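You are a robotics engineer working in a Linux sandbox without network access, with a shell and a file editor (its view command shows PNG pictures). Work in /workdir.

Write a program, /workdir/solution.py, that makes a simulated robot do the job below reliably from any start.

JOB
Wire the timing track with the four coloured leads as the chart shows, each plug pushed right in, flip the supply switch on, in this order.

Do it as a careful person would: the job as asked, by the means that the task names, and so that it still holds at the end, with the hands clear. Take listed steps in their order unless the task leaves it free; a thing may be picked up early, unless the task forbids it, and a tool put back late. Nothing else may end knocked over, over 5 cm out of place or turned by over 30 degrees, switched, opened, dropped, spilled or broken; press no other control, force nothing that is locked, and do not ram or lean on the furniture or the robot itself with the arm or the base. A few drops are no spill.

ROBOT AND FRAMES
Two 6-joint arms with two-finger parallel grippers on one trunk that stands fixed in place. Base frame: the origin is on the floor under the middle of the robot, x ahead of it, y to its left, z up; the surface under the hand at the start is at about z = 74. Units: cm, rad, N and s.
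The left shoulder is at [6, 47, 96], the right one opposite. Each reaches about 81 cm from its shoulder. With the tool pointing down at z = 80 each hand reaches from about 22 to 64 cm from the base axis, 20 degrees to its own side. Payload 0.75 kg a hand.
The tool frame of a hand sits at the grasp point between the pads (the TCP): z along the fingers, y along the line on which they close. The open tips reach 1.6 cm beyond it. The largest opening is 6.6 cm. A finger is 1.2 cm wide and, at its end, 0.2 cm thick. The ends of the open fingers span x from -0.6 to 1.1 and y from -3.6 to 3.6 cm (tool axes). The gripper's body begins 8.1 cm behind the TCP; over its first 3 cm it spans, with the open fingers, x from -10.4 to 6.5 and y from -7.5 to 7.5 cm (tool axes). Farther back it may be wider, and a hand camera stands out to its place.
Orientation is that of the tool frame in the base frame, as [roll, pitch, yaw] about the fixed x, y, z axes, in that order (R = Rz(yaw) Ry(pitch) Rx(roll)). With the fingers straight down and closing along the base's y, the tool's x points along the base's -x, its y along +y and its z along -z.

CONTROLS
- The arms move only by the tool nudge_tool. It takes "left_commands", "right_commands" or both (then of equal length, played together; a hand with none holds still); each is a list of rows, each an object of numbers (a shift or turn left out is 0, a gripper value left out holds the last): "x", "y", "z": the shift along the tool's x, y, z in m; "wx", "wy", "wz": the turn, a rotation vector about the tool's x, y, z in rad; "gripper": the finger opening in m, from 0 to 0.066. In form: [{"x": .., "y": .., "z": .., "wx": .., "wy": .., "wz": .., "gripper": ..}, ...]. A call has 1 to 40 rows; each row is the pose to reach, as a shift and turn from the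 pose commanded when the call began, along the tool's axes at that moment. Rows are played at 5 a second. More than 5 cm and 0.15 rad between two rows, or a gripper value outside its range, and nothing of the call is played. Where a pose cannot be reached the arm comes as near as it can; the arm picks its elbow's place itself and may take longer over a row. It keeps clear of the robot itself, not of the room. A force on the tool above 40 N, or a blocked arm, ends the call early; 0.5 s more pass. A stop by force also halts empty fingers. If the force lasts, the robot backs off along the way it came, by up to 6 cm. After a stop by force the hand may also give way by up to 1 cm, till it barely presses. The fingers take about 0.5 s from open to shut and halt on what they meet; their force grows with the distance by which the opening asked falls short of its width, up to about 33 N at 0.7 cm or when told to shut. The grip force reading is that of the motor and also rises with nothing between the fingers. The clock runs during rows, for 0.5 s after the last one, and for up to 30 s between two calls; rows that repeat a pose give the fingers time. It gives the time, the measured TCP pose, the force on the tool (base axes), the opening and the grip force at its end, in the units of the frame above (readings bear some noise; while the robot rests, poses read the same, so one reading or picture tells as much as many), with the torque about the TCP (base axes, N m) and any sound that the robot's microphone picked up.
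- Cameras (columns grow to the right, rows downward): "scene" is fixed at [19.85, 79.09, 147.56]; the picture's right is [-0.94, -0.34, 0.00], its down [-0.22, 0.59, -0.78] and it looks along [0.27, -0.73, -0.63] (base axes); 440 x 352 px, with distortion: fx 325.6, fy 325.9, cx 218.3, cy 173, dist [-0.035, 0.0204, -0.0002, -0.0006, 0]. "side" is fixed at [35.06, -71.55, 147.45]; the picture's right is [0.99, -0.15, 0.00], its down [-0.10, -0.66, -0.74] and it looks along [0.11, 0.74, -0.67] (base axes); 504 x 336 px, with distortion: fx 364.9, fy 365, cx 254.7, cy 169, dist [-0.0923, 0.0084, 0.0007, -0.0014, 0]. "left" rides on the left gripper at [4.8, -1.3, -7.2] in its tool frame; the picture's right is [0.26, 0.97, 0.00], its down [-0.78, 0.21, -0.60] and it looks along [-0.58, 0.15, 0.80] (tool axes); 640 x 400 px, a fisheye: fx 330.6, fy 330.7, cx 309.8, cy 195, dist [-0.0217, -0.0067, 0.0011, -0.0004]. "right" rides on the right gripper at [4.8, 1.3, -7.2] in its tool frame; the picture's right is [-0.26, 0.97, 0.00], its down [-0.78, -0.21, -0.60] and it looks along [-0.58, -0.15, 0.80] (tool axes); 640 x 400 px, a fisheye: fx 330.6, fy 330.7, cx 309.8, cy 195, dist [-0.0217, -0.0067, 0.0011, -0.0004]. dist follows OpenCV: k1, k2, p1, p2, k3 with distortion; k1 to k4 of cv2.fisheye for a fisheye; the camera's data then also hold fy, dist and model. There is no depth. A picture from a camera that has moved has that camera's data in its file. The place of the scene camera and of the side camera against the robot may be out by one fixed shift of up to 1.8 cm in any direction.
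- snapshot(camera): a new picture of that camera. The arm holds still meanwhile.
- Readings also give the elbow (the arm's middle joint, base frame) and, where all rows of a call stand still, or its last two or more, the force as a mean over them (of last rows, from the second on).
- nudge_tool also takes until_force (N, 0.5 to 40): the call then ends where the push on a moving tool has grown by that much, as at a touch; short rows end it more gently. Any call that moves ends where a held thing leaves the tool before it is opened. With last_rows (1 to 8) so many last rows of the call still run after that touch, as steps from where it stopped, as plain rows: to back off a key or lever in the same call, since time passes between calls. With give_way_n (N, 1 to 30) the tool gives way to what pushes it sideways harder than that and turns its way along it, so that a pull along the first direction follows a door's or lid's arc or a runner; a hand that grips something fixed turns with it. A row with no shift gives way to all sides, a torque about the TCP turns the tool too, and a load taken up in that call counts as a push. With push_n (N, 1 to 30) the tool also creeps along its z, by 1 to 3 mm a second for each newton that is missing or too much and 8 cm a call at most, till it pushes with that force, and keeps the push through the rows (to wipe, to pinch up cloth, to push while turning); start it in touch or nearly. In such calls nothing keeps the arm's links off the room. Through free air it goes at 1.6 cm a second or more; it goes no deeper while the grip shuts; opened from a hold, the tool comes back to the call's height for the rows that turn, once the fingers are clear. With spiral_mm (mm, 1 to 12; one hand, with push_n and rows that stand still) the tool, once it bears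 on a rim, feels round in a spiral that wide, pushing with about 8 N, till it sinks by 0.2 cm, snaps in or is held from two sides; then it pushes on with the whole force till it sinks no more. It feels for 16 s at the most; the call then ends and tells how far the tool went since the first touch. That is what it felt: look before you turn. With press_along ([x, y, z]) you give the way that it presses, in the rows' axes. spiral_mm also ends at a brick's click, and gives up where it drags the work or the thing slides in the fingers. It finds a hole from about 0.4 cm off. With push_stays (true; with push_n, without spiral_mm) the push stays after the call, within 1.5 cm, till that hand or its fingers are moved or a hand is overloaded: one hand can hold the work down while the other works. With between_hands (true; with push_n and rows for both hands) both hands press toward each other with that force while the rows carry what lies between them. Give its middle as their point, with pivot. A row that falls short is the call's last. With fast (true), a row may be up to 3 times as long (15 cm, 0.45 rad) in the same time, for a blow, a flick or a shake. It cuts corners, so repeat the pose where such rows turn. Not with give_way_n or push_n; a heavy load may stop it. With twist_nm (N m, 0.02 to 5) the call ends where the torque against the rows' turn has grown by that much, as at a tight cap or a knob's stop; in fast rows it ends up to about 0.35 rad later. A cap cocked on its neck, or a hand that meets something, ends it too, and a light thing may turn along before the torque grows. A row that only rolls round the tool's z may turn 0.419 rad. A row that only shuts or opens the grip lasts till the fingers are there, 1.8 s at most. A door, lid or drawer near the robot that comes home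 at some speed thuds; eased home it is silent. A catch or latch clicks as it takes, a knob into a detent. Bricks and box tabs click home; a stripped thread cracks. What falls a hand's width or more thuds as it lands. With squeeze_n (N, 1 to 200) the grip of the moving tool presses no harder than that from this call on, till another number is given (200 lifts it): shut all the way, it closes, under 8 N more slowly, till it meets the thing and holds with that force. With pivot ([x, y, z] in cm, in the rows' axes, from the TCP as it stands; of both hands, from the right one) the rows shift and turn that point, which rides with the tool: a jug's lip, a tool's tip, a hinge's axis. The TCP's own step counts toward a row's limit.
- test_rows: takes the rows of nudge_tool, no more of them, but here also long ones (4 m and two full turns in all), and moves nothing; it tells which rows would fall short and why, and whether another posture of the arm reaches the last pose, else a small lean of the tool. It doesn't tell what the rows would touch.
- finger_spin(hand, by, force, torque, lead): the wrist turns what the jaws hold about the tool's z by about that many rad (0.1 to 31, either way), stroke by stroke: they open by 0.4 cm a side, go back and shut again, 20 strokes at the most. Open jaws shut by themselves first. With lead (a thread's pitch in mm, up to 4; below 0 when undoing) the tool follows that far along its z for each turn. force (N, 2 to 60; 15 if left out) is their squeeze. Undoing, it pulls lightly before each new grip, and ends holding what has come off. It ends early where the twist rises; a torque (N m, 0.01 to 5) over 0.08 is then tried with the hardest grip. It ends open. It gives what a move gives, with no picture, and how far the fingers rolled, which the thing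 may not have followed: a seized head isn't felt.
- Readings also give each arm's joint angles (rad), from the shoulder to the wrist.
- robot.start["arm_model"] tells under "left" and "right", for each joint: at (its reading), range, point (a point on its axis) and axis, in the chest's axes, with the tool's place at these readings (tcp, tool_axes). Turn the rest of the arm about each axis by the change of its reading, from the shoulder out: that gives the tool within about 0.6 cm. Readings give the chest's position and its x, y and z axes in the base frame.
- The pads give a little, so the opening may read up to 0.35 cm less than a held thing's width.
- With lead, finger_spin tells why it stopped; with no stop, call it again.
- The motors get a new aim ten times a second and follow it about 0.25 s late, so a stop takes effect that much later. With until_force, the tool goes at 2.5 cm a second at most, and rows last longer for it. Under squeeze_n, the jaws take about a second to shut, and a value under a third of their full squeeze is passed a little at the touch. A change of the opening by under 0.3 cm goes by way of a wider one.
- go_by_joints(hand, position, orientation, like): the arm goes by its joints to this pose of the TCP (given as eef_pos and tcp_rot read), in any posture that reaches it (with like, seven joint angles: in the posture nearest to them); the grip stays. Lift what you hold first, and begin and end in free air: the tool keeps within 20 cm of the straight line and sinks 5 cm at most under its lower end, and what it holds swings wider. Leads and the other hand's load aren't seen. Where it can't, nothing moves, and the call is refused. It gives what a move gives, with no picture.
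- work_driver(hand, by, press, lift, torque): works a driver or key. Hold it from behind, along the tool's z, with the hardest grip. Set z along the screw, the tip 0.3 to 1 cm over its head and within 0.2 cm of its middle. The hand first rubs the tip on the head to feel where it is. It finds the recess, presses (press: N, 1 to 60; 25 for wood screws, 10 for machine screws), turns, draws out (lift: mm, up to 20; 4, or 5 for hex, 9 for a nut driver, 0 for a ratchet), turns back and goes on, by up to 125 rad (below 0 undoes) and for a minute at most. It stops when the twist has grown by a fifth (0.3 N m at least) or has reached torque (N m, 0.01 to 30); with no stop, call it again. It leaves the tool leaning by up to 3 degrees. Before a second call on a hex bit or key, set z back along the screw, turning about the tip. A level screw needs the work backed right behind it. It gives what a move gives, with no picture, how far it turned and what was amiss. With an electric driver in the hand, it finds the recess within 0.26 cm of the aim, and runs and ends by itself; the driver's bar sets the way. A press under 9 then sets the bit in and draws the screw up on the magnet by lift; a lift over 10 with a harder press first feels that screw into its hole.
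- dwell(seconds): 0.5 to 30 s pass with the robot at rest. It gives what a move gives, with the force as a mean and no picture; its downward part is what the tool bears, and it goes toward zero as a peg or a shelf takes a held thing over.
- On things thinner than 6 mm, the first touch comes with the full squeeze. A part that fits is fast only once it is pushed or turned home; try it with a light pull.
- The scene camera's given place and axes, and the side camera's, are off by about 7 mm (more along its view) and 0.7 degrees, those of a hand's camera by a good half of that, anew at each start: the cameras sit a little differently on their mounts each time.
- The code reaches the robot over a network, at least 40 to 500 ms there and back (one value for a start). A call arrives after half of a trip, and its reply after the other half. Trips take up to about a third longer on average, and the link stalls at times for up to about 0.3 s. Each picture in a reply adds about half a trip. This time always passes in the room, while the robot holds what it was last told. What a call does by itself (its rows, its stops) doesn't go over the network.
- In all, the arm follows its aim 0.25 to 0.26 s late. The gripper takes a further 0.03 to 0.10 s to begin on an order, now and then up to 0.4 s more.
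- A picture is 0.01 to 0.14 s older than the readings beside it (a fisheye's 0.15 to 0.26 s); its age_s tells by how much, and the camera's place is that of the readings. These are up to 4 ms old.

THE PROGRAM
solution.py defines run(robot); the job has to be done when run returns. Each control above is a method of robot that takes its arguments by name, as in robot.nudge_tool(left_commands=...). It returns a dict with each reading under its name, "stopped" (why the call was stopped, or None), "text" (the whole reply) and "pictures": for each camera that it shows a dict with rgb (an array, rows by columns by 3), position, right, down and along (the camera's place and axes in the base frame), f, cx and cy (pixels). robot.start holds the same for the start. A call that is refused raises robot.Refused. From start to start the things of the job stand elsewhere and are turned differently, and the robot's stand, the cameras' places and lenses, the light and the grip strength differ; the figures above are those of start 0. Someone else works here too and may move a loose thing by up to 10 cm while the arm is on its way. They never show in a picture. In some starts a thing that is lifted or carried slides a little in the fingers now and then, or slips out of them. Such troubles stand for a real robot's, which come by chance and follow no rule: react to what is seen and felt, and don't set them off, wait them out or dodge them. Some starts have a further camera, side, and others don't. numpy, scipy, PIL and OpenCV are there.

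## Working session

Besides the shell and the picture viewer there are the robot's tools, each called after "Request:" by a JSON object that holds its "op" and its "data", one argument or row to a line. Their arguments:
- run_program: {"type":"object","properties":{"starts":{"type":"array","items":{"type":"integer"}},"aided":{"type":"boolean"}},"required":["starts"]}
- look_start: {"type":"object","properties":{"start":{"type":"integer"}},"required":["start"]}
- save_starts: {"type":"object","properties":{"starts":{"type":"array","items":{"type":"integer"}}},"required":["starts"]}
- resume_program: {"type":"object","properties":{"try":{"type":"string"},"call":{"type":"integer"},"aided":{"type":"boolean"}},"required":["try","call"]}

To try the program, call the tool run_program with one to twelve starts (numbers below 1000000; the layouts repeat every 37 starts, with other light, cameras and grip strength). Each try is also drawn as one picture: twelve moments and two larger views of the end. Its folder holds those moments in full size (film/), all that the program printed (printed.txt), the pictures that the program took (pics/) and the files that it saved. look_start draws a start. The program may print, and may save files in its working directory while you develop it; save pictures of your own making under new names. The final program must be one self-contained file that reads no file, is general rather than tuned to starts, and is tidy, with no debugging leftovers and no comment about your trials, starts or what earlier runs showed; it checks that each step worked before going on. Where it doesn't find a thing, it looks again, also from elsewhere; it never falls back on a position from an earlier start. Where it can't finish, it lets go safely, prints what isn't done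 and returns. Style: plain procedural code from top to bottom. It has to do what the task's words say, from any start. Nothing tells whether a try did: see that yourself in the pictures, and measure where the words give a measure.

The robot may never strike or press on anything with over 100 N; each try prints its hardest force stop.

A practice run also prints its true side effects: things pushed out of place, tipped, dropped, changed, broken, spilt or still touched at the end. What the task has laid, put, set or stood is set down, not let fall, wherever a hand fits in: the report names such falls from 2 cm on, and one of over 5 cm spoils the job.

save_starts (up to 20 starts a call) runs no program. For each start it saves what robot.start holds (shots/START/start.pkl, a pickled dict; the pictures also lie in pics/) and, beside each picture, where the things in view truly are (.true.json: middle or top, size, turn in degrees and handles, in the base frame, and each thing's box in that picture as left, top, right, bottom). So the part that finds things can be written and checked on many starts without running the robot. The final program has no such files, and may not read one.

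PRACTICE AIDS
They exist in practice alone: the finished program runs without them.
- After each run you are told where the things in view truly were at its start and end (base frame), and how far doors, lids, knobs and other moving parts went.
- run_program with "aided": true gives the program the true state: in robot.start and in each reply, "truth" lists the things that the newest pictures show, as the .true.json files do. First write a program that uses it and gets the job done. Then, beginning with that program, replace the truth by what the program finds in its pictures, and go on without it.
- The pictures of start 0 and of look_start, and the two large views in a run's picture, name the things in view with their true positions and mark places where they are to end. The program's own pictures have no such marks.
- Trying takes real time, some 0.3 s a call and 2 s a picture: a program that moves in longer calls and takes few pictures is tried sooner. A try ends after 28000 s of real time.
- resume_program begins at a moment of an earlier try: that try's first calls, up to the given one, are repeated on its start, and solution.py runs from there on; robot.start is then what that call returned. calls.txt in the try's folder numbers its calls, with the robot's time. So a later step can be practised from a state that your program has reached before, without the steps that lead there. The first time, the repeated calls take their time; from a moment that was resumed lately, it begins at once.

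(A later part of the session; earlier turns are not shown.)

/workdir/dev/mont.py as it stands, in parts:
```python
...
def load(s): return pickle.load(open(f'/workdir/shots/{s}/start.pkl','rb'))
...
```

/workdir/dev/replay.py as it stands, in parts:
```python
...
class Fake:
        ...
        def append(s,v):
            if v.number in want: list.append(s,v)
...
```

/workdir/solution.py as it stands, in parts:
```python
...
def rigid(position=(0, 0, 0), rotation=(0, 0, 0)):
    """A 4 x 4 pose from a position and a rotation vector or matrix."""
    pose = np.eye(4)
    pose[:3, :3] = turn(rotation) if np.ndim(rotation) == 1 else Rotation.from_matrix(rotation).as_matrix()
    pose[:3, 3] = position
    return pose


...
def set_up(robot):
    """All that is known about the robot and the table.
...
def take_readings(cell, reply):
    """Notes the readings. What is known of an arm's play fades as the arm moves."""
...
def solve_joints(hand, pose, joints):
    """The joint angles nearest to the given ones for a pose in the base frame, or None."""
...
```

```bash
cd /workdir && grep -hE "STEP|SETBACK|RESULT|BIAS|gap|END|state" runs/009_start0/trace.txt runs/009_start26/trace.txt | cut -c1-200; dev/tr 009_start0 1 75
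```

```text
 22 STEP START plug_in left 0.35 START -0.00
 42 RESULT START left True True
 44 BIAS START [ 0.09  0.01 -0.02]
 47 gap START -0.05 1.00
 56 STEP DC OUT plug_in right 0.35 DC OUT 0.00
 79 RESULT DC OUT right True True
 81 SETBACK DC OUT the plug has shifted in the fingers
100 STEP FINISH plug_in right 0.35 FINISH 0.00
121 RESULT FINISH right True True
123 BIAS FINISH [ 0.08 -0.01 -0.04]
126 gap FINISH -0.03 1.00
135 STEP SPLIT plug_in left 0.35 SPLIT -0.00
159 RESULT SPLIT left True False
169 RESULT SPLIT left True True
171 BIAS SPLIT [ 0.11 -0.   -0.1 ]
174 gap SPLIT -0.02 1.00
183 STEP DC IN plug_in right 0.35 DC IN 0.42
204 RESULT DC IN right True True
206 SETBACK DC IN the plug has shifted in the fingers
225 STEP 3 plug_in left 0.35 3 -0.00
237 SETBACK 3 the left hand was stopped: stopped in row 2 (left hand): the force on the tool passed its limit at 40 N (the readings are from after the stop); the commanded pose is now the measured one
249 STEP 1 pull_clear left [-12.21  14.95   0.2 ] ypr [-72.2   0.    0. ] 0.10 0.00 [-16.21  22.95   0.2 ] ypr [-72.2   0.    0. ]
262 SETBACK 1 the left hand was stopped: stopped in row 1 (left hand): the force on the tool passed its limit at 40 N (the readings are from after the stop); the commanded pose is now the measured one
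276 STEP 3 plug_in left 0.35 3 -0.00
298 RESULT 3 left False False
308 RESULT 3 left True True
310 BIAS 3 [ 0.07  0.01 -0.06]
313 gap 3 0.01 0.97
322 STEP 2 pull_clear left [-6.42 22.49  0.2 ] ypr [91.6  0.   0. ] 0.10 0.00 [-12.42  20.49   0.2 ] ypr [91.6  0.   0. ]
349 STEP 2 pull_clear left [-10.91  21.7    0.2 ] ypr [-76.9   0.    0. ] 0.10 0.00 [-8.91 17.7   0.2 ] ypr [-76.9   0.    0. ]
367 SETBACK 2 the left hand was stopped: stopped in row 1 (left hand): the force on the tool passed its limit at 42 N (the readings are from after the stop); the commanded pose is now the measured one
379 STEP 1 plug_in left 0.35 1 -0.00
402 RESULT 1 left False False
411 RESULT 1 left False False
420 RESULT 1 left False False
422 SETBACK 1 the plug doesn't go into 1
434 END real 911 cpu 23 sim 577.70
434 state [ 55.   -12.94  74.19   0.01] [-1.2 -0.6  0.2  3.1  1.2 -6.3] [ 1.1 -0.1 -0.1 -2.4 -0.7  1.7] [ 4.7  -1.64 -7.27] [ 4.66  1.09 -7.34]
 22 STEP DC OUT plug_in right 0.35 DC OUT 0.00
 48 SETBACK DC OUT the fingers don't come down astride the lead
 59 STEP FINISH plug_in right 0.35 FINISH 0.00
 83 RESULT FINISH right True True
 85 BIAS FINISH [-0.03 -0.   -0.04]
 88 gap FINISH 0.01 1.00
 97 STEP SPLIT plug_in left 0.35 SPLIT -0.00
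107 SETBACK SPLIT the left hand was stopped: stopped in row 1 (left hand): the force on the tool passed its limit at 40 N (the readings are from after the stop); the commanded pose is now the measured
121 STEP SPLIT plug_in left 0.35 SPLIT -0.00
131 SETBACK SPLIT the left hand was stopped: stopped in row 1 (left hand): the force on the tool passed its limit at 40 N (the readings are from after the stop); the commanded pose is now the measured
146 STEP SPLIT plug_in left 0.35 SPLIT -0.00
156 SETBACK SPLIT the left hand was stopped: stopped in row 1 (left hand): the force on the tool passed its limit at 40 N (the readings are from after the stop); the commanded pose is now the measured
170 STEP START pull_clear left [-2.12 32.45  0.2 ] ypr [-105.3    0.     0. ] 0.10 0.25 [-16.12  20.45   0.2 ] ypr [-105.3    0.     0. ]
182 SETBACK START the left hand was stopped: stopped in row 1 (left hand): the force on the tool passed its limit at 40 N (the readings are from after the stop); the commanded pose is now the measured
196 STEP SPLIT plug_in left 0.35 SPLIT -0.00
206 SETBACK SPLIT the left hand was stopped: stopped in row 1 (left hand): the force on the tool passed its limit at 40 N (the readings are from after the stop); the commanded pose is now the measured
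210 END real 359 cpu 13 sim 281.80
210 state [54.71 -7.37 73.88  0.02] [-1.7  0.1 -0.1  3.4  3.4 -0.3] [ 0.5 -0.3  0.5  1.1 -2.  -4.2] [ 5.31 -1.26 -7.84] [ 4.84  1.46 -7.45]
 1 mv l 8 tip [-16.15 43.99 29.27] yaw -14 lag [-0.14 0.02 0.27] F [-1. 0. 3.] w 6.58 
 2 mv l 0 tip [-16.04 44.09 28.76] yaw -15 lag [-0.02 0.1 -0.24] F [2. 0. 3.] w 6.58 BY JOINTS 
 3 mv r 7 tip [-15.96 -23.73 28.72] yaw 15 lag [0.06 0.25 -0.28] F [10. 5. 3.] w 6.60 
 4 mv r 0 tip [-16. -23.93 28.66] yaw 15 lag [0.02 0.06 -0.34] F [3. 2. 3.] w 6.60 BY JOINTS 
 5 mv l 10 tip [-13.26 27.45 9.38] yaw -15 lag [-0.23 0.43 -0.62] F [-3. 2. 2.] w 6.58 
 6 loc 15 ['1', '2'] [0.64 3.75 -0.] [0.4 1.7 -3.4]
 7 mv l 6 tip [-10.36 36.23 5.39] yaw 16 lag [-0.39 0.24 -0.62] F [-2. 1. 3.] w 6.58 
 8 loc 13 ['SPLIT', 'START'] [-0.19 0.05 -0.04] [0.3 0.3 0.1]
 9 mv l 8 tip [-16.16 47.25 27.64] yaw -15 lag [-0.15 -0.05 -1.4] F [0. -0. -5.] w 6.58 
 10 mv r 11 tip [-13.53 1.38 9.04] yaw 15 lag [-0.48 -0.59 -0.96] F [-6. -9. 1.] w 6.60 
 11 loc 18 ['DC OUT'] [-0.19 0.25 -0.06] [0.2 -1.5 1.2]
 12 mv r 5 tip [-10.73 2.66 4.99] yaw 40 lag [-0.7 -0.33 -1.01] F [-8. -7. 3.] w 6.60 
 13 loc 20 ['DC IN'] [-0.2 0.11 -0.14] [-0.2 0. 0.1]
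 14 mv r 10 tip [-16.24 -20.8 27.69] yaw 15 lag [-0.24 0.13 -1.37] F [-0. 1. -5.] w 6.60 
 15 mv l 4 tip [-17.01 40.23 28.29] yaw -15 lag [-0.09 0.22 -0.73] F [-8. 6. -4.] w 6.58 
 16 loc 0 [] [0. 0. 0.] [0. 0. 0.]
 17 mv l 5 tip [-13.01 40.09 27.86] yaw -15 lag [0.17 0.07 -1.16] F [10. -5. 3.] w 6.58 
 18 loc 0 [] [0. 0. 0.] [0. 0. 0.]
 19 mv r 6 tip [-16.93 -2.26 28.3] yaw 15 lag [-0.01 -0.22 -0.72] F [-13. -11. -6.] w 6.60 
 20 loc 0 [] [0. 0. 0.] [0. 0. 0.]
 21 mv r 5 tip [-12.94 -2.08 27.5] yaw 15 lag [0.25 -0.03 -1.5] F [12. 10. 4.] w 6.60 
 22 loc 0 [] [0. 0. 0.] [0. 0. 0.]
 22 plug red [-6.8 41.7 0.59] ypr [89.4 -0. -1.6] 1.20 crowd 0.12
 22 plug yellow [-25.81 36.34 0.59] ypr [92.8 -0.1 5.3] 1.19 crowd 0.00
 22 plug black [-22.33 53.99 0.59] ypr [94.4 -0. -3.9] 1.19 crowd 0.00
 22 plug black [-19.15 1.57 0.6] ypr [-85.1 -0.1 -7.2] 1.19 crowd 0.00
 22 plug red [-6.15 -11.76 0.59] ypr [-90.1 0. 6.2] 1.19 crowd 0.00
 22 plug yellow [-23.7 -16.28 0.59] ypr [-85.8 0. 1.8] 1.18 crowd 0.00
 22 plug green [-15.13 50.57 0.59] ypr [96.7 -0. -1.9] 1.17 crowd 0.00
 22 plug green [-8.9 -1.97 0.59] ypr [-82.5 0. -2.3] 1.14 crowd 0.07
 22 plug black [0.9 31.76 0.59] ypr [-177. -0. -0.6] 0.94 crowd 0.00
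 22 STEP START plug_in left 0.35 START -0.00
 23 mv r 6 tip [-15.89 -20.68 28.05] yaw 15 lag [0.14 0.22 -0.96] F [9. 4. 2.] w 6.60 
 24 mv l 17 tip [-15.19 45.8 5.99] yaw 96 lag [-0.62 0.12 -0.51] F [-6. 4. 1.] w 2.69 
 25 loc 0 [] [0. 0. 0.] [0. 0. 0.]
 25 sight [-14.86 48.65 0.58] ypr [97.1 1.8 -0.7]
 26 mv l 3 tip [-15. 48.62 1.75] yaw 97 lag [-0.13 -0.05 -0.24] F [1. -1. 3.] w 2.69 
 27 loc 0 [] [0. 0. 0.] [0. 0. 0.]
 27 match 0.94
 27 sight [-14.95 48.78 0.47] ypr [97.3 1.3 2.4]
 28 mv l 4 tip [-15.04 48.73 0.28] yaw 97 lag [-0.22 -0.11 -0.25] F [1. -1. 4.] w 2.69 
 29 mv l 2 tip [-15.01 48.73 0.25] yaw 97 lag [-0.2 -0.11 0.07] F [-3. 1. 12.] w 2.68 
 30 mv l 2 tip [-14.99 48.74 0.24] yaw 97 lag [-0.18 -0.1 0.41] F [-5. 0. 17.] w 2.64 
 31 loc 0 [] [0. 0. 0.] [0. 0. 0.]
 31 match 0.87
 31 sight [-14.94 48.75 0.5] ypr [97.3 1.3 0.6]
 31 miss [0.01 0.05 -0.26]
 32 mv l 3 tip [-14.48 48.78 0.22] yaw 97 lag [0.31 -0.07 0.39] F [4. -2. 15.] w 1.08 
 33 mv l 5 tip [-15.43 48.98 3.73] yaw 97 lag [-0.56 0.2 -1.09] F [4. -2. -6.] w 1.08 
 34 mv l 18 tip [-5.6 51.01 2.8] yaw -0 lag [-0.77 -0.01 -0.76] F [-8. 0. 3.] w 1.08 
 35 loc 8 ['SPLIT'] [-0.17 -0.01 -0.17] [0. -0.2 -0.1]
 35 load [1.41 0.05 -1.78] ypr [0.8 20.1 -1.] 0.75 at [-3.89 51.04 3.04] ypr [0.5 0.9 -1.]
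 36 mv l 8 tip [-3.94 50.95 3.61] yaw -0 lag [-0.75 -0.06 -0.72] F [-8. 2. 1.] w 1.08 
 36 tip err [-2.17 -0.01 0.02] 2.20
 37 mv l 4 tip [-3.22 50.92 3.57] yaw -1 lag [-0.76 -0.1 -0.72] F [-8. 2. 2.] w 1.08 
 37 tip err [-1.45 -0.06 0.01] 1.40
 38 mv l 4 tip [-2.41 50.93 3.46] yaw -1 lag [-0.71 -0.06 -0.81] F [-8. 1. 2.] w 1.08 
 38 tip err [-0.65 -0.04 -0.11] 0.70
 39 loc 7 ['SPLIT'] [-0.01 0. -0.02] [-0.1 -0.1 -0.]
 39 load [1.38 0.06 -1.73] ypr [1.1 20.1 0.5] 0.79 at [-0.61 50.97 3.91] ypr [0.5 0. 0.2]
 40 mv l 6 tip [-1.22 51.02 3.47] yaw -1 lag [-0.87 -0.07 -0.81] F [-11. 2. 4.] w 1.07 
 40 tip err [0.5 0.04 -0.08] -0.60
 41 loc 6 ['SPLIT'] [-0. -0.02 0.] [0. -0. -0.]
 41 load [1.38 0.05 -1.73] ypr [0.9 20.2 -0.2] 0.70 at [0.6 51.01 3.93] ypr [-0.3 0.4 -0.2]
 42 mv l 6 tip [-0.18 51.01 3.46] yaw -1 lag [-1.21 -0.05 -0.83] F [-18. 2. 7.] w 1.07 ['heard: snap']
 42 RESULT START left True True
 43 mv l 3 tip [-0.19 51. 3.43] yaw -1 lag [-0.34 -0.06 -0.86] F [6. -2. 3.] w 1.07 
 44 loc 5 ['SPLIT'] [0. 0. 0.01] [0. -0. 0.]
 44 load [1.36 0.04 -1.66] ypr [0.7 19.3 -1.2] 0.73 at [1.59 51.01 3.98] ypr [-0.6 -0.8 -1.3]
 44 BIAS START [0.09 0.01 -0.02]
 45 mv l 3 tip [-0.28 51.06 3.36] yaw -2 lag [-0.43 -0.01 -0.94] F [5. -1. -1.] w 2.68 
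 46 mv l 6 tip [-2.24 51.29 8.42] yaw -1 lag [-0.31 0.31 -1.52] F [8. -2. -4.] w 2.68 
 47 loc 9 ['SPLIT'] [-0.1 -0.01 -0.03] [-0.1 0.1 0.]
 47 gap START -0.05 1.00
 48 mv l 7 tip [-15.93 47.3 27.74] yaw -14 lag [0.05 0.21 -1.35] F [1. 1. -5.] w 6.57 
 49 mv l 4 tip [-17.04 40.16 28.27] yaw -15 lag [-0.14 0.14 -0.76] F [-9. 6. -5.] w 6.57 
 50 loc 0 [] [0. 0. 0.] [0. 0. 0.]
 51 mv l 5 tip [-13.05 40.09 27.89] yaw -15 lag [0.14 0.06 -1.14] F [10. -6. 3.] w 6.57 
 52 loc 0 [] [0. 0. 0.] [0. 0. 0.]
 53 mv r 6 tip [-16.89 -2.25 28.26] yaw 15 lag [0.04 -0.22 -0.76] F [-14. -11. -7.] w 6.60 
 54 loc 0 [] [0. 0. 0.] [0. 0. 0.]
 55 mv r 5 tip [-12.93 -2.13 27.45] yaw 15 lag [0.25 -0.1 -1.55] F [11. 9. 4.] w 6.60 
 56 loc 0 [] [0. 0. 0.] [0. 0. 0.]
 56 plug red [-6.24 -11.37 0.59] ypr [-89.7 -0. 10.8] 1.20 crowd 0.00
 56 plug black [-22.4 53.82 0.59] ypr [94.5 0.2 8.7] 1.20 crowd 0.00
 56 plug red [-6.98 41.7 0.59] ypr [90.9 0. -0.9] 1.20 crowd 0.13
 56 plug yellow [-23.73 -16.43 0.59] ypr [-86. 0. 2.6] 1.19 crowd 0.00
 56 plug yellow [-25.82 36.26 0.59] ypr [92.5 -0. -2.8] 1.17 crowd 0.00
 56 plug black [-19.18 1.38 0.6] ypr [-84.8 -0.1 -7.5] 1.17 crowd 0.00
 56 plug green [-10.79 7.2 0.58] ypr [-77.4 0.3 14.8] 1.16 crowd 0.00
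 56 plug black [0.89 31.8 0.59] ypr [174.8 0. -1.2] 0.89 crowd 0.00
 56 STEP DC OUT plug_in right 0.35 DC OUT 0.00
 57 mv l 3 tip [-15.9 46.88 28.14] yaw -15 lag [0.13 -0.2 -0.88] F [8. -3. 2.] w 6.57 
 58 mv r 15 tip [-19.72 5.65 5.67] yaw -84 lag [-0.08 -0.63 -0.82] F [-8. -14. 2.] w 2.71 
 59 loc 6 ['DC OUT'] [0.01 -0.21 0.08] [-0.6 -0.5 -0.4]
 59 sight [-18.88 2.53 0.56] ypr [-86.3 1.8 -0.1]
 60 mv r 3 tip [-19.43 2.19 0.59] yaw -85 lag [-0.53 -0.32 -1.38] F [7. 10. -4.] w 2.71 
 61 loc 0 [] [0. 0. 0.] [0. 0. 0.]
 61 match 0.88
 61 sight [-18.82 2.68 0.64] ypr [-86.5 1.7 1.]
 62 mv r 3 tip [-19.05 2.6 0.47] yaw -86 lag [-0.75 -0.42 -1.21] F [-2. -2. -1.] w 2.71 
 63 mv r 2 tip [-18.98 2.6 0.51] yaw -86 lag [-0.68 -0.42 -0.82] F [-6. -8. 2.] w 2.71 
 64 mv r 2 tip [-18.93 2.72 0.37] yaw -87 lag [-0.63 -0.31 -0.61] F [-6. -8. 4.] w 2.72 
 65 mv r 2 tip [-18.91 2.72 0.37] yaw -87 lag [-0.61 -0.31 -0.26] F [-6. -8. 8.] w 2.74 
 66 mv r 2 tip [-18.9 2.73 0.37] yaw -87 lag [-0.6 -0.31 0.09] F [-9. -11. 15.] w 2.73 
 67 mv r 2 tip [-18.88 2.72 0.36] yaw -87 lag [-0.58 -0.31 0.43] F [-11. -13. 18.] w 2.77 
 68 loc 0 [] [0. 0. 0.] [0. 0. 0.]
 68 match 0.92
 68 sight [-18.83 2.64 0.62] ypr [-86.3 1.2 -2.4]
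 68 miss [-0.08 -0.03 -0.27]
 69 mv r 3 tip [-19.39 2.77 0.32] yaw -86 lag [-1.08 -0.25 0.4] F [-14. -15. 20.] w 1.12 
 70 mv r 5 tip [-19.1 2.31 2.74] yaw -87 lag [-0.8 -0.67 -2.19] F [-1. -1. -6.] w 1.11 
 71 mv r 16 tip [-6.95 -0.27 2.59] yaw 0 lag [-0.64 -0.31 -0.94] F [-8. -8. 3.] w 1.11 
 72 loc 15 ['DC OUT', 'DC IN'] [-0. 0.03 -0.04] [0.2 -0.2 0.1]
 72 load [1.43 -0.07 -1.85] ypr [-1.3 20.1 1.8] 0.82 at [-5.03 -0.29 2.9] ypr [-1.1 0.9 1.7]
 73 mv r 9 tip [-5.24 0.11 3.47] yaw 1 lag [-0.79 -0.19 -1.03] F [-10. -9. 1.] w 1.11 
 73 tip err [-2.37 0.09 -0.17] 2.20
 74 mv r 4 tip [-4.38 0.07 3.56] yaw 1 lag [-0.8 -0.21 -1.] F [-10. -7. 2.] w 1.11 
 74 tip err [-1.52 0.06 -0.06] 1.40
 75 mv r 4 tip [-3.61 0.2 3.57] yaw 1 lag [-0.81 -0.12 -1.13] F [-10. -8. 2.] w 1.11 
 75 tip err [-0.75 0.18 -0.05] 0.70
```

```bash
cd /workdir && dev/tr 009_start26 22 48 "mv|miss|STEP|SETB"; dev/tr 009_start26 97 110 "mv|miss|STEP|SETB|sight"; dev/tr 009_start0 379 422 "mv|miss|STEP|SETB|load|err"
```

```text
 22 STEP DC OUT plug_in right 0.35 DC OUT 0.00
 23 mv l 3 tip [-16.36 41.45 28.38] yaw -15 lag [-0.33 -0.04 -0.66] F [-6. 2. -3.] w 6.62 
 24 mv r 16 tip [-14.41 -14.12 5.92] yaw -90 lag [-0.37 -0.99 -0.57] F [-5. -3. 2.] w 2.69 
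 26 mv r 3 tip [-13.36 -16.32 1.53] yaw -91 lag [-0.14 -0.73 -0.46] F [2. 2. 3.] w 2.69 
 28 mv r 4 tip [-13.47 -16.38 0.38] yaw -91 lag [-0.34 -1.49 -0.36] F [-9. -8. 8.] w 2.67 
 29 mv r 2 tip [-13.44 -16.38 0.38] yaw -91 lag [-0.32 -1.49 -0.01] F [-10. -8. 15.] w 2.62 
 30 mv r 2 tip [-13.41 -16.38 0.37] yaw -91 lag [-0.29 -1.49 0.33] F [-12. -10. 20.] w 2.59 
 31 mv r 2 tip [-13.36 -16.38 0.36] yaw -91 lag [-0.24 -1.48 0.67] F [-16. -12. 26.] w 2.53 
 32 miss [0.73 -0.15 -0.25]
 33 mv r 4 tip [-13.66 -16.45 2.59] yaw -90 lag [-0.52 -1.54 -1.58] F [0. 0. -6.] w 2.69 
 34 mv r 2 tip [-13.36 -16.35 1.6] yaw -90 lag [-0.16 -0.71 -0.39] F [2. 1. 3.] w 2.69 
 36 mv r 5 tip [-13.42 -16.45 0.38] yaw -91 lag [-0.33 -1.49 -0.29] F [-10. -8. 11.] w 2.63 
 37 mv r 2 tip [-13.39 -16.45 0.36] yaw -91 lag [-0.3 -1.49 0.05] F [-12. -9. 17.] w 2.58 
 38 mv r 2 tip [-13.38 -16.45 0.36] yaw -91 lag [-0.29 -1.49 0.4] F [-13. -9. 21.] w 2.59 
 39 miss [0.78 -0.16 -0.23]
 40 mv r 4 tip [-13.61 -16.49 2.72] yaw -90 lag [-0.51 -1.52 -1.73] F [2. 1. -6.] w 2.73 
 41 mv r 2 tip [-13.35 -16.33 1.52] yaw -90 lag [-0.15 -0.66 -0.47] F [1. 2. 3.] w 2.73 
 43 mv r 4 tip [-13.53 -16.52 0.37] yaw -90 lag [-0.4 -1.53 -0.38] F [-9. -8. 8.] w 2.65 
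 44 mv r 2 tip [-13.51 -16.52 0.37] yaw -91 lag [-0.38 -1.53 -0.03] F [-10. -9. 13.] w 2.66 
 45 mv r 2 tip [-13.49 -16.52 0.36] yaw -91 lag [-0.36 -1.53 0.31] F [-12. -9. 18.] w 2.61 
 46 mv r 2 tip [-13.48 -16.52 0.35] yaw -91 lag [-0.35 -1.52 0.65] F [-16. -11. 25.] w 2.56 
 47 miss [0.87 -0.26 -0.25]
 48 mv r 4 tip [-13.71 -16.58 2.57] yaw -90 lag [-0.56 -1.58 -1.61] F [2. 1. -5.] w 2.69 
 48 SETBACK DC OUT the fingers don't come down astride the lead
 97 STEP SPLIT plug_in left 0.35 SPLIT -0.00
 98 mv r 8 tip [-16.31 -27.35 27.93] yaw 15 lag [-0.3 -0.74 -1.06] F [8. 4. 2.] w 6.59 
 99 mv l 15 tip [-24.57 39.45 6.36] yaw 89 lag [0.06 0.21 -0.14] F [1. 1. 3.] w 2.70 
100 sight [-24.71 42.59 0.58] ypr [89.9 1. 1.8]
101 mv l 3 tip [-24.92 42.39 2.07] yaw 89 lag [-0.2 -0.19 0.09] F [-0. -1. 3.] w 2.70 
102 sight [-24.7 42.8 0.56] ypr [89.9 1.5 0.8]
103 mv l 5 tip [-24.64 42.94 0.22] yaw 90 lag [-0.19 -0.14 0.01] F [-2. -1. 10.] w 2.67 
104 mv l 2 tip [-24.6 42.95 0.2] yaw 90 lag [-0.16 -0.14 0.34] F [-4. -1. 20.] w 2.66 
105 mv l 2 tip [-24.55 42.93 0.19] yaw 90 lag [-0.12 -0.17 0.68] F [-6. -1. 32.] w 2.80 
106 sight [-24.69 42.9 0.52] ypr [89.9 0.9 2.1]
106 miss [0.04 -0.15 -0.32]
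107 mv l 3 tip [-25.12 42.98 0.24] yaw 90 lag [-0.64 -0.1 0.71] F [-2. -3. 9.] w 2.42 stopped in row 1 (left hand): the force on the tool passed its limit at 40 N (the readings are from afte
107 SETBACK SPLIT the left hand was stopped: stopped in row 1 (left hand): the force on the tool passed its limit at 40 N (the readings are from after the stop); the commanded pose is now th
108 mv l 2 tip [-24.89 42.97 0.21] yaw 90 lag [0.2 -0.03 0.32] F [-6. 2. 15.] w 2.44 ['stops so far: 1, the hardest at 40 N']
109 mv l 2 tip [-24.88 42.99 0.2] yaw 90 lag [0.21 -0.02 0.66] F [-8. 2. 24.] w 2.44 ['stops so far: 1, the hardest at 40 N']
110 mv l 3 tip [-24.78 42.99 0.21] yaw 90 lag [0.29 -0.03 0.67] F [-8. 2. 27.] w 2.83 ['stops so far: 1, the hardest at 40 N']
379 STEP 1 plug_in left 0.35 1 -0.00
380 mv r 6 tip [-15.49 -20.32 27.48] yaw 14 lag [0.55 0.75 -1.53] F [9. 4. 2.] w 6.61 ['stops so far: 3, the hardest at 42 N']
381 mv l 11 tip [-12.21 12.53 5.29] yaw -78 lag [-0.31 0.63 -1.2] F [-6. 7. 2.] w 2.71 ['stops so far: 3, the hardest at 42 N']
383 mv l 3 tip [-11.32 9.55 0.66] yaw -78 lag [-0.25 0.75 -1.34] F [-11. 14. 4.] w 2.71 ['stops so far: 3, the hardest at 42 N']
385 mv l 3 tip [-10.99 8.74 0.29] yaw -77 lag [-0.26 0.76 -1.33] F [-8. 11. 3.] w 2.71 ['stops so far: 3, the hardest at 42 N']
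386 mv l 2 tip [-10.94 8.67 0.19] yaw -77 lag [-0.21 0.7 -1.08] F [-10. 15. 6.] w 2.69 ['stops so far: 3, the hardest at 42 N']
387 mv l 2 tip [-10.82 8.59 0.18] yaw -77 lag [-0.1 0.62 -0.74] F [-9. 12. 9.] w 2.67 ['stops so far: 3, the hardest at 42 N']
388 mv l 2 tip [-10.81 8.59 0.18] yaw -77 lag [-0.09 0.62 -0.39] F [-10. 15. 11.] w 2.66 ['stops so far: 3, the hardest at 42 N']
389 mv l 2 tip [-10.76 8.58 0.16] yaw -77 lag [-0.04 0.61 -0.06] F [-16. 21. 16.] w 2.60 ['stops so far: 3, the hardest at 42 N']
390 mv l 2 tip [-10.74 8.58 0.16] yaw -77 lag [-0.02 0.61 0.29] F [-13. 17. 18.] w 2.59 ['stops so far: 3, the hardest at 42 N']
391 mv l 2 tip [-10.72 8.57 0.15] yaw -77 lag [0. 0.6 0.63] F [-13. 18. 22.] w 2.57 ['stops so far: 3, the hardest at 42 N']
392 miss [0.24 0.12 -0.41]
393 mv l 3 tip [-10.41 8.22 0.18] yaw -77 lag [0.29 0.29 0.65] F [-12. 17. 18.] w 1.08 ['stops so far: 3, the hardest at 42 N']
394 mv l 5 tip [-11.23 8.97 1.43] yaw -77 lag [-0.42 0.99 -3.11] F [6. -6. -5.] w 1.08 ['stops so far: 3, the hardest at 42 N']
395 mv l 16 tip [-7.01 28.63 2.56] yaw -1 lag [-0.71 0.34 -0.99] F [-8. 7. 2.] w 1.08 ['stops so far: 3, the hardest at 42 N']
396 load [1.03 -0.03 -1.66] ypr [-1.1 20.5 6.7] 0.75 at [-5.51 28.61 2.93] ypr [-1.5 1.3 8.]
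397 mv l 9 tip [-5.08 28.1 3.54] yaw 0 lag [-0.79 0.25 -1.02] F [-8. 8. 3.] w 1.08 ['stops so far: 3, the hardest at 42 N']
397 tip err [-2.22 -0.13 -0.04] 2.20
398 mv l 4 tip [-4.16 28.15 3.6] yaw 1 lag [-0.69 0.19 -1.] F [-9. 7. 2.] w 1.08 ['stops so far: 3, the hardest at 42 N']
398 tip err [-1.3 -0.04 0.02] 1.40
399 mv l 4 tip [-3.6 28.09 3.51] yaw 1 lag [-0.79 0.15 -1.12] F [-10. 7. 3.] w 1.08 ['stops so far: 3, the hardest at 42 N']
399 tip err [-0.74 -0.1 -0.07] 0.70
400 load [1.03 -0.03 -1.63] ypr [-0.9 20.1 7.1] 0.75 at [-2.16 28.09 3.96] ypr [0.5 -0.2 8.4]
401 mv l 6 tip [-2.79 27.95 3.28] yaw 1 lag [-1.29 -0.04 -1.35] F [-15. 9. 2.] w 1.08 ['stops so far: 3, the hardest at 42 N']
401 tip err [0.07 -0.26 -0.29] -0.60
402 load [1.02 -0.04 -1.61] ypr [-1. 20. 6.7] 0.78 at [-1.36 27.9 3.71] ypr [0.2 0.4 8.2]
403 mv l 4 tip [-4.96 28.55 2.59] yaw 1 lag [-0.46 0.54 -2.01] F [9. -8. -5.] w 1.08 ['stops so far: 3, the hardest at 42 N']
404 mv l 8 tip [-6.41 28.56 2.62] yaw -0 lag [-0.74 0.3 -0.92] F [-9. 6. 2.] w 1.08 ['stops so far: 3, the hardest at 42 N']
405 load [0.99 -0.03 -1.59] ypr [-0.5 21. 9.4] 0.70 at [-4.98 28.54 3.09] ypr [0.5 1.8 12.3]
406 mv l 7 tip [-4.97 28.17 3.45] yaw -1 lag [-0.67 0.22 -1.05] F [-7. 5. 2.] w 1.08 ['stops so far: 3, the hardest at 42 N']
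406 tip err [-2.17 -0.08 -0.07] 2.20
407 mv l 4 tip [-4.22 28.29 3.43] yaw -1 lag [-0.73 0.28 -1.1] F [-9. 7. 3.] w 1.07 ['stops so far: 3, the hardest at 42 N']
407 tip err [-1.42 0.04 -0.09] 1.40
408 mv l 4 tip [-3.51 28.11 3.49] yaw -1 lag [-0.71 0.18 -1.06] F [-10. 7. 2.] w 1.07 ['stops so far: 3, the hardest at 42 N']
408 tip err [-0.71 -0.15 -0.02] 0.70
409 load [0.99 -0.09 -1.41] ypr [-1.5 18.5 7.8] 0.82 at [-2.18 27.99 4.12] ypr [-1.3 -2.4 10.9]
410 mv l 7 tip [-2.82 27.94 3.18] yaw 0 lag [-1.38 -0.17 -1.38] F [-14. 10. 3.] w 1.07 ['stops so far: 3, the hardest at 42 N']
410 tip err [-0.06 -0.38 -0.26] -0.60
411 load [1. -0.08 -1.41] ypr [-1.4 17.8 11.3] 0.76 at [-1.44 27.85 3.76] ypr [-0.3 -0.2 14.8]
412 mv l 5 tip [-4.9 28.73 2.51] yaw 1 lag [-0.47 0.58 -2.04] F [11. -8. -5.] w 1.07 ['stops so far: 3, the hardest at 42 N']
413 mv l 8 tip [-6.27 28.59 2.42] yaw -0 lag [-0.65 0.28 -1.01] F [-8. 8. 2.] w 1.07 ['stops so far: 3, the hardest at 42 N']
414 load [0.92 -0.03 -1.4] ypr [-0. 20.5 20.9] 0.75 at [-4.98 28.56 2.97] ypr [1.4 3.6 25.6]
415 mv l 7 tip [-4.88 28.35 3.06] yaw -2 lag [-0.69 0.37 -1.29] F [-7. 7. 2.] w 1.07 ['stops so far: 3, the hardest at 42 N']
415 tip err [-2.21 0.06 -0.32] 2.20
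416 mv l 4 tip [-4.04 28.16 3.43] yaw -2 lag [-0.67 0.22 -1.02] F [-9. 7. 2.] w 1.07 ['stops so far: 3, the hardest at 42 N']
416 tip err [-1.37 -0.13 0.06] 1.40
417 mv l 4 tip [-3.47 28.15 3.29] yaw -2 lag [-0.73 0.17 -1.07] F [-9. 6. 3.] w 1.07 ['stops so far: 3, the hardest at 42 N']
417 tip err [-0.8 -0.14 -0.09] 0.70
418 load [0.93 -0.1 -1.28] ypr [-0.8 19.2 22.6] 0.74 at [-2.19 27.98 4.06] ypr [-1. -1.3 27.4]
419 mv l 6 tip [-2.79 27.85 2.97] yaw -1 lag [-1.41 -0.27 -1.33] F [-14. 9. 3.] w 1.07 ['stops so far: 3, the hardest at 42 N']
419 tip err [-0.13 -0.51 -0.34] -0.60
420 load [0.91 -0.09 -1.24] ypr [-0.6 19. 20.2] 0.72 at [-1.58 27.69 3.66] ypr [-0.2 0.3 25.]
421 mv l 5 tip [-4.86 28.67 2.21] yaw -1 lag [-0.47 0.52 -2.04] F [9. -10. -5.] w 1.07 ['stops so far: 3, the hardest at 42 N']
422 mv l 8 tip [-6.18 28.6 2.28] yaw -2 lag [-0.72 0.23 -0.99] F [-9. 8. 3.] w 1.07 ['stops so far: 3, the hardest at 42 N']
422 SETBACK 1 the plug doesn't go into 1
```

View /workdir/runs/009_start0/film.png

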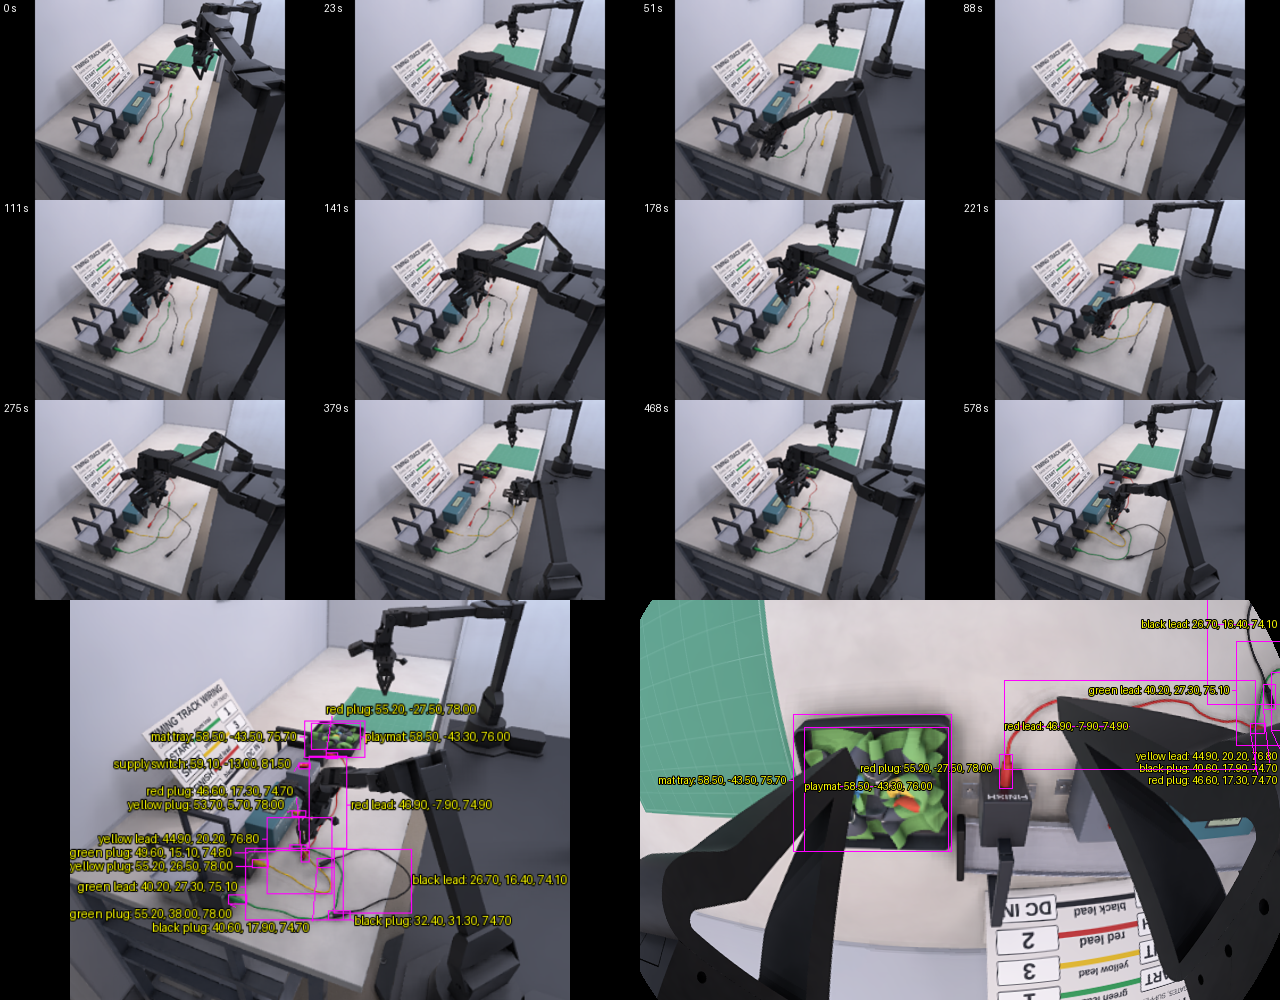

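```bash
cd /workdir && grep -l until_force runs/*/solution.py; cat dev/lag.py | head -30; cat > dev/lag2.py <<'E'
import sys,pickle; sys.path.insert(0,'/workdir/dev')
import numpy as np, lib as m
from types import SimpleNamespace
np.set_printoptions(precision=1,suppress=True,linewidth=200)
def rows(run,name):
    L=pickle.load(open(f'/workdir/runs/{run}/log.pkl','rb'))
    cell=m.set_up(SimpleNamespace(start=L[0][2])); h=[h for h in cell.hands if h.name==name][0]
    aim=h.read; exact=0; out=[]
    for i,(n,kw,r) in enumerate(L[1:],1):
        if not isinstance(r,dict) or n=='snapshot': continue
        q0=h.joints.copy(); m.take_readings(cell,r)
        if n=='go_by_joints' and kw['hand']==name: aim=m.rigid(kw['position'],m.Rotation.from_euler('xyz',kw['orientation']).as_matrix()); exact=0; continue
        R=kw.get(name+'_commands')
        if not R: continue
        A=[aim]+[aim@m.rigid([100*x.get(k,0) for k in 'xyz'],[x.get(k,0) for k in ('wx','wy','wz')]) for x in R]
        aim=A[-1]
        if r['stopped']: aim=h.read; exact=1; continue
        qr=m.solve_joints(h,h.read,h.joints); Q=[];q=qr
        for a in A[::-1]:
            q=m.solve_joints(h,a,q) if q is not None else None; Q.append(q)
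        if q is None: continue
        Q=np.array(Q[::-1]); d=np.diff(Q,axis=0); d=d[abs(d).sum(1)>1e-6]
        if not len(d): continue
        out.append((i,exact,qr,1000*(Q[-1]-qr),1000*d[-1],1000*(h.joints-q0),h.force.copy(),m.norm((h.read[:3,3]-h.points[1])[:2]),h.read[2,3]))
    return out
if __name__=='__main__':
  for o in rows(sys.argv[1],sys.argv[2]):
    if int(sys.argv[3])<=o[0]<=int(sys.argv[4]): print(o[0],o[1],'r%.0f z%.0f'%(o[7],o[8]),' | '.join('%s%5.1f'%('+' if d>1 and t>2 else '-' if d<-1 and t<-2 else '?',l) for l,d,t in zip(o[3],o[4],o[5])))
E
python3 dev/lag2.py 009_start0 left 1 180
```

```text
from lib import *; from mont import *
np.set_printoptions(precision=1,suppress=True,linewidth=200)
cell=set_up(SimpleNamespace(start=load(0)))
D=[]
for r in ('003','004','005','006','007'):
    try: L=pickle.load(open(f'../runs/{r}_start0/log.pkl','rb'))
    except Exception: continue
    take_readings(cell,load(0))
    for l in L:
        if l[0]!='move': continue
        h=cell.hands[l[1]=='right']; q0=solve_joints(h,h.read,h.joints); take_readings(cell,l[4])
        q=solve_joints(h,h.read,h.joints); qc=solve_joints(h,rigid(l[2],l[3]),h.joints)
        if q is None or qc is None or q0 is None: continue
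        D.append(np.r_[h.side,(q-q0)*1e3,(qc-q)*1e3,(q-h.joints)*1e3])
D=np.array(D); print(len(D),D[:,13:].std(0))
im=np.full((600,1800,3),255,np.uint8)
for j in range(6):
    x0,y0=j%3*600+300,j//3*300+150
    cv2.line(im,(x0-280,y0),(x0+280,y0),(200,200,200));cv2.line(im,(x0,y0-140),(x0,y0+140),(200,200,200))
    for k in(-20,-10,10,20): cv2.line(im,(x0-280,y0-5*k),(x0+280,y0-5*k),(235,235,235))
    for d in D: cv2.circle(im,(int(x0+40*np.arcsinh(d[1+j])),int(y0-5*np.clip(d[7+j],-29,29))),2,(255,0,0) if d[0]>0 else (0,0,255),-1)
    for s in(1,-1):
        for sg in (1,-1):
            m=(D[:,0]==s)&(sg*D[:,1+j]>1.5); print(j,s,sg,np.percentile(D[m,7+j],[10,50,90]),end=' | ')
    print()
cv2.imwrite('../view/a.png',im)
1 0 r36 z105 -  5.8 | ?  6.6 | +  0.9 | +-12.4 | - -5.2 | - -2.1
5 0 r47 z85 +  5.2 | + -6.3 | ?-10.4 | - -7.1 | -  0.6 | + 11.2
7 0 r46 z81 -  1.1 | + -6.2 | ?-12.2 | - -5.2 | +  7.5 | + 12.9
9 0 r36 z103 - -2.8 | --25.2 | --16.6 | + -0.3 | +  2.7 | - -5.4
15 0 r39 z103 +  2.2 | + -7.8 | --16.8 | +  3.0 | +  3.8 | +  4.7
17 0 r42 z103 +  3.9 | --26.5 | + -1.4 | - -0.5 | - -3.4 | +  5.0
24 0 r37 z82 ? -7.6 | + -5.1 | ?-17.3 | ?  3.9 | ?  4.7 | +  2.6
26 0 r36 z77 - -3.1 | + -5.9 | + -1.3 | -  1.4 | -  2.6 | + -1.5
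28 0 r36 z76 - -5.9 | + -6.5 | ? -1.4 | -  0.6 | -  0.5 | +  6.5
29 0 r36 z76 ? -5.7 | ?  2.8 | ? -3.3 | ? -0.9 | - -3.9 | +  4.3
30 0 r36 z76 ? -5.1 | ? 11.4 | ? -3.1 | ? -3.9 | --12.0 | ?  8.5
33 0 r36 z79 ? -0.9 | --27.6 | ? -5.0 | + -3.2 | +  3.5 | - -2.1
34 0 r44 z78 - -4.8 | ? -7.4 | ?-18.5 | +  6.2 | ?  7.5 | - -9.3
36 0 r46 z79 - -4.4 | + -7.1 | --12.9 | + -8.4 | + -4.0 | - -0.7
37 0 r47 z79 - -7.4 | + -6.2 | --15.8 | ?  8.4 | + -0.5 | --12.5
38 0 r47 z79 ? -5.3 | + -9.5 | --11.8 | ?  1.2 | + -3.6 | --10.7
40 0 r49 z79 - -5.6 | + -6.4 | --15.5 | + -2.2 | + -6.8 | - -3.8
42 0 r50 z79 - -6.6 | + -0.8 | --23.7 | + -3.9 | +-13.4 | - -2.5
43 0 r50 z79 ? -1.9 | --17.9 | +  3.2 | - -8.3 | - -7.7 | +  7.6
46 0 r48 z84 +  4.5 | --32.6 | +  2.3 | +  0.3 | + -5.0 | - -2.1
48 0 r36 z103 +  4.4 | --26.4 | --13.5 | +  2.5 | +  2.9 | - -6.0
49 0 r39 z103 + -0.2 | + -5.1 | --21.0 | +  3.1 | +  8.8 | +  6.6
51 0 r42 z104 +  3.4 | --27.6 | +  0.9 | - -1.0 | - -7.8 | +  3.1
57 0 r36 z104 - -4.7 | --23.9 | + -0.6 | +  1.7 | +  0.7 | - -6.7
93 0 r39 z104 +  0.4 | + -6.6 | --16.5 | +  5.8 | +  1.9 | +  6.5
95 0 r42 z104 +  4.3 | --28.0 | +  2.3 | - -2.7 | - -7.5 | +  2.5
101 0 r36 z104 - -0.5 | --22.2 | + -2.5 | +  1.0 | +  6.0 | - -6.5
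128 0 r39 z104 +  0.7 | + -4.9 | --17.8 | +  5.7 | +  6.9 | +  7.5
130 0 r42 z104 +  1.4 | --28.9 | +  3.6 | -  2.2 | - -7.5 | +  4.7
137 0 r37 z82 +  4.0 | + -9.4 | ? -9.2 | ?  1.7 | ? -1.7 | +  4.9
139 0 r35 z77 - -5.2 | + -7.5 | +  4.9 | - -3.1 | - -6.1 | +  1.3
141 0 r35 z76 - -2.6 | + -6.0 | + -1.1 | - -0.0 | -  4.7 | +  6.3
142 0 r35 z76 ? -1.8 | + -1.7 | ? -1.0 | - -1.7 | -  1.2 | ?  9.9
143 0 r35 z76 ? -1.7 | ?  6.4 | ? -0.4 | ? -2.5 | ? -8.0 | + 10.5
144 0 r35 z76 ? -2.8 | + 14.8 | ? -0.9 | ? -0.9 | ?-16.2 | +  6.7
147 0 r35 z79 ?  1.0 | --29.1 | ? -1.7 | + -2.0 | +  7.3 | - -7.4
148 0 r48 z78 - -1.3 | + -8.4 | --14.9 | ? -9.6 | ? -0.3 | -  4.8
150 0 r50 z79 - -5.0 | +-10.9 | --12.0 | ?  1.1 | + -5.6 | - -3.7
151 0 r50 z79 - -3.7 | + -8.7 | --15.5 | + -6.4 | + -0.1 | -  2.9
152 0 r51 z79 - -3.3 | + -8.0 | --16.6 | + -4.7 | +  1.7 | -  2.3
154 0 r52 z79 - -5.2 | + -7.6 | --18.3 | + -0.5 | + -0.7 | - -7.4
156 0 r53 z79 --11.0 | + -1.5 | --29.2 | + -3.9 | +-18.5 | - -9.0
157 0 r53 z79 --12.4 | +  0.4 | --33.4 | + -6.4 | +-23.6 | - -7.7
158 0 r53 z79 ?-13.5 | + -0.5 | --36.3 | + -8.8 | +-27.0 | - -8.4
159 0 r53 z79 ?-15.5 | + -1.4 | --37.4 | +-11.9 | +-34.8 | --10.0
160 0 r53 z79 +  8.8 | --33.6 | + 18.5 | -  2.5 | - 16.6 | +  7.0
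161 0 r48 z79 ? -2.9 | ? -7.8 | ?-15.6 | ?  0.1 | ? -1.9 | ? -4.4
163 0 r50 z79 - -1.3 | +-10.3 | --12.5 | ? -9.9 | +  0.2 | ?  7.1
164 0 r50 z79 - -2.8 | + -8.9 | --16.1 | + -6.4 | +  0.7 | -  2.9
165 0 r51 z79 - -2.6 | +-10.2 | --11.6 | + -9.3 | + -3.2 | -  7.2
167 0 r52 z79 - -3.7 | +-10.8 | --16.2 | + -4.5 | + -3.4 | -  0.2
169 0 r53 z79 - -8.7 | + -6.7 | --22.0 | +  0.6 | +-14.4 | - -9.8
170 0 r53 z79 + -1.6 | --23.1 | +  4.6 | -  2.2 | - -8.6 | + -1.7
173 0 r52 z84 +  5.8 | --35.5 | +  1.3 | + -4.0 | + -0.6 | -  1.5
175 0 r36 z103 - -6.7 | --21.3 | ?-16.6 | +  1.7 | +  1.7 | - -7.0
176 0 r39 z104 +  2.9 | + -8.3 | --13.2 | +  4.1 | + -1.0 | +  8.7
178 0 r42 z104 +  3.8 | --31.3 | +  7.1 | -  0.1 | --10.6 | +  3.8
```

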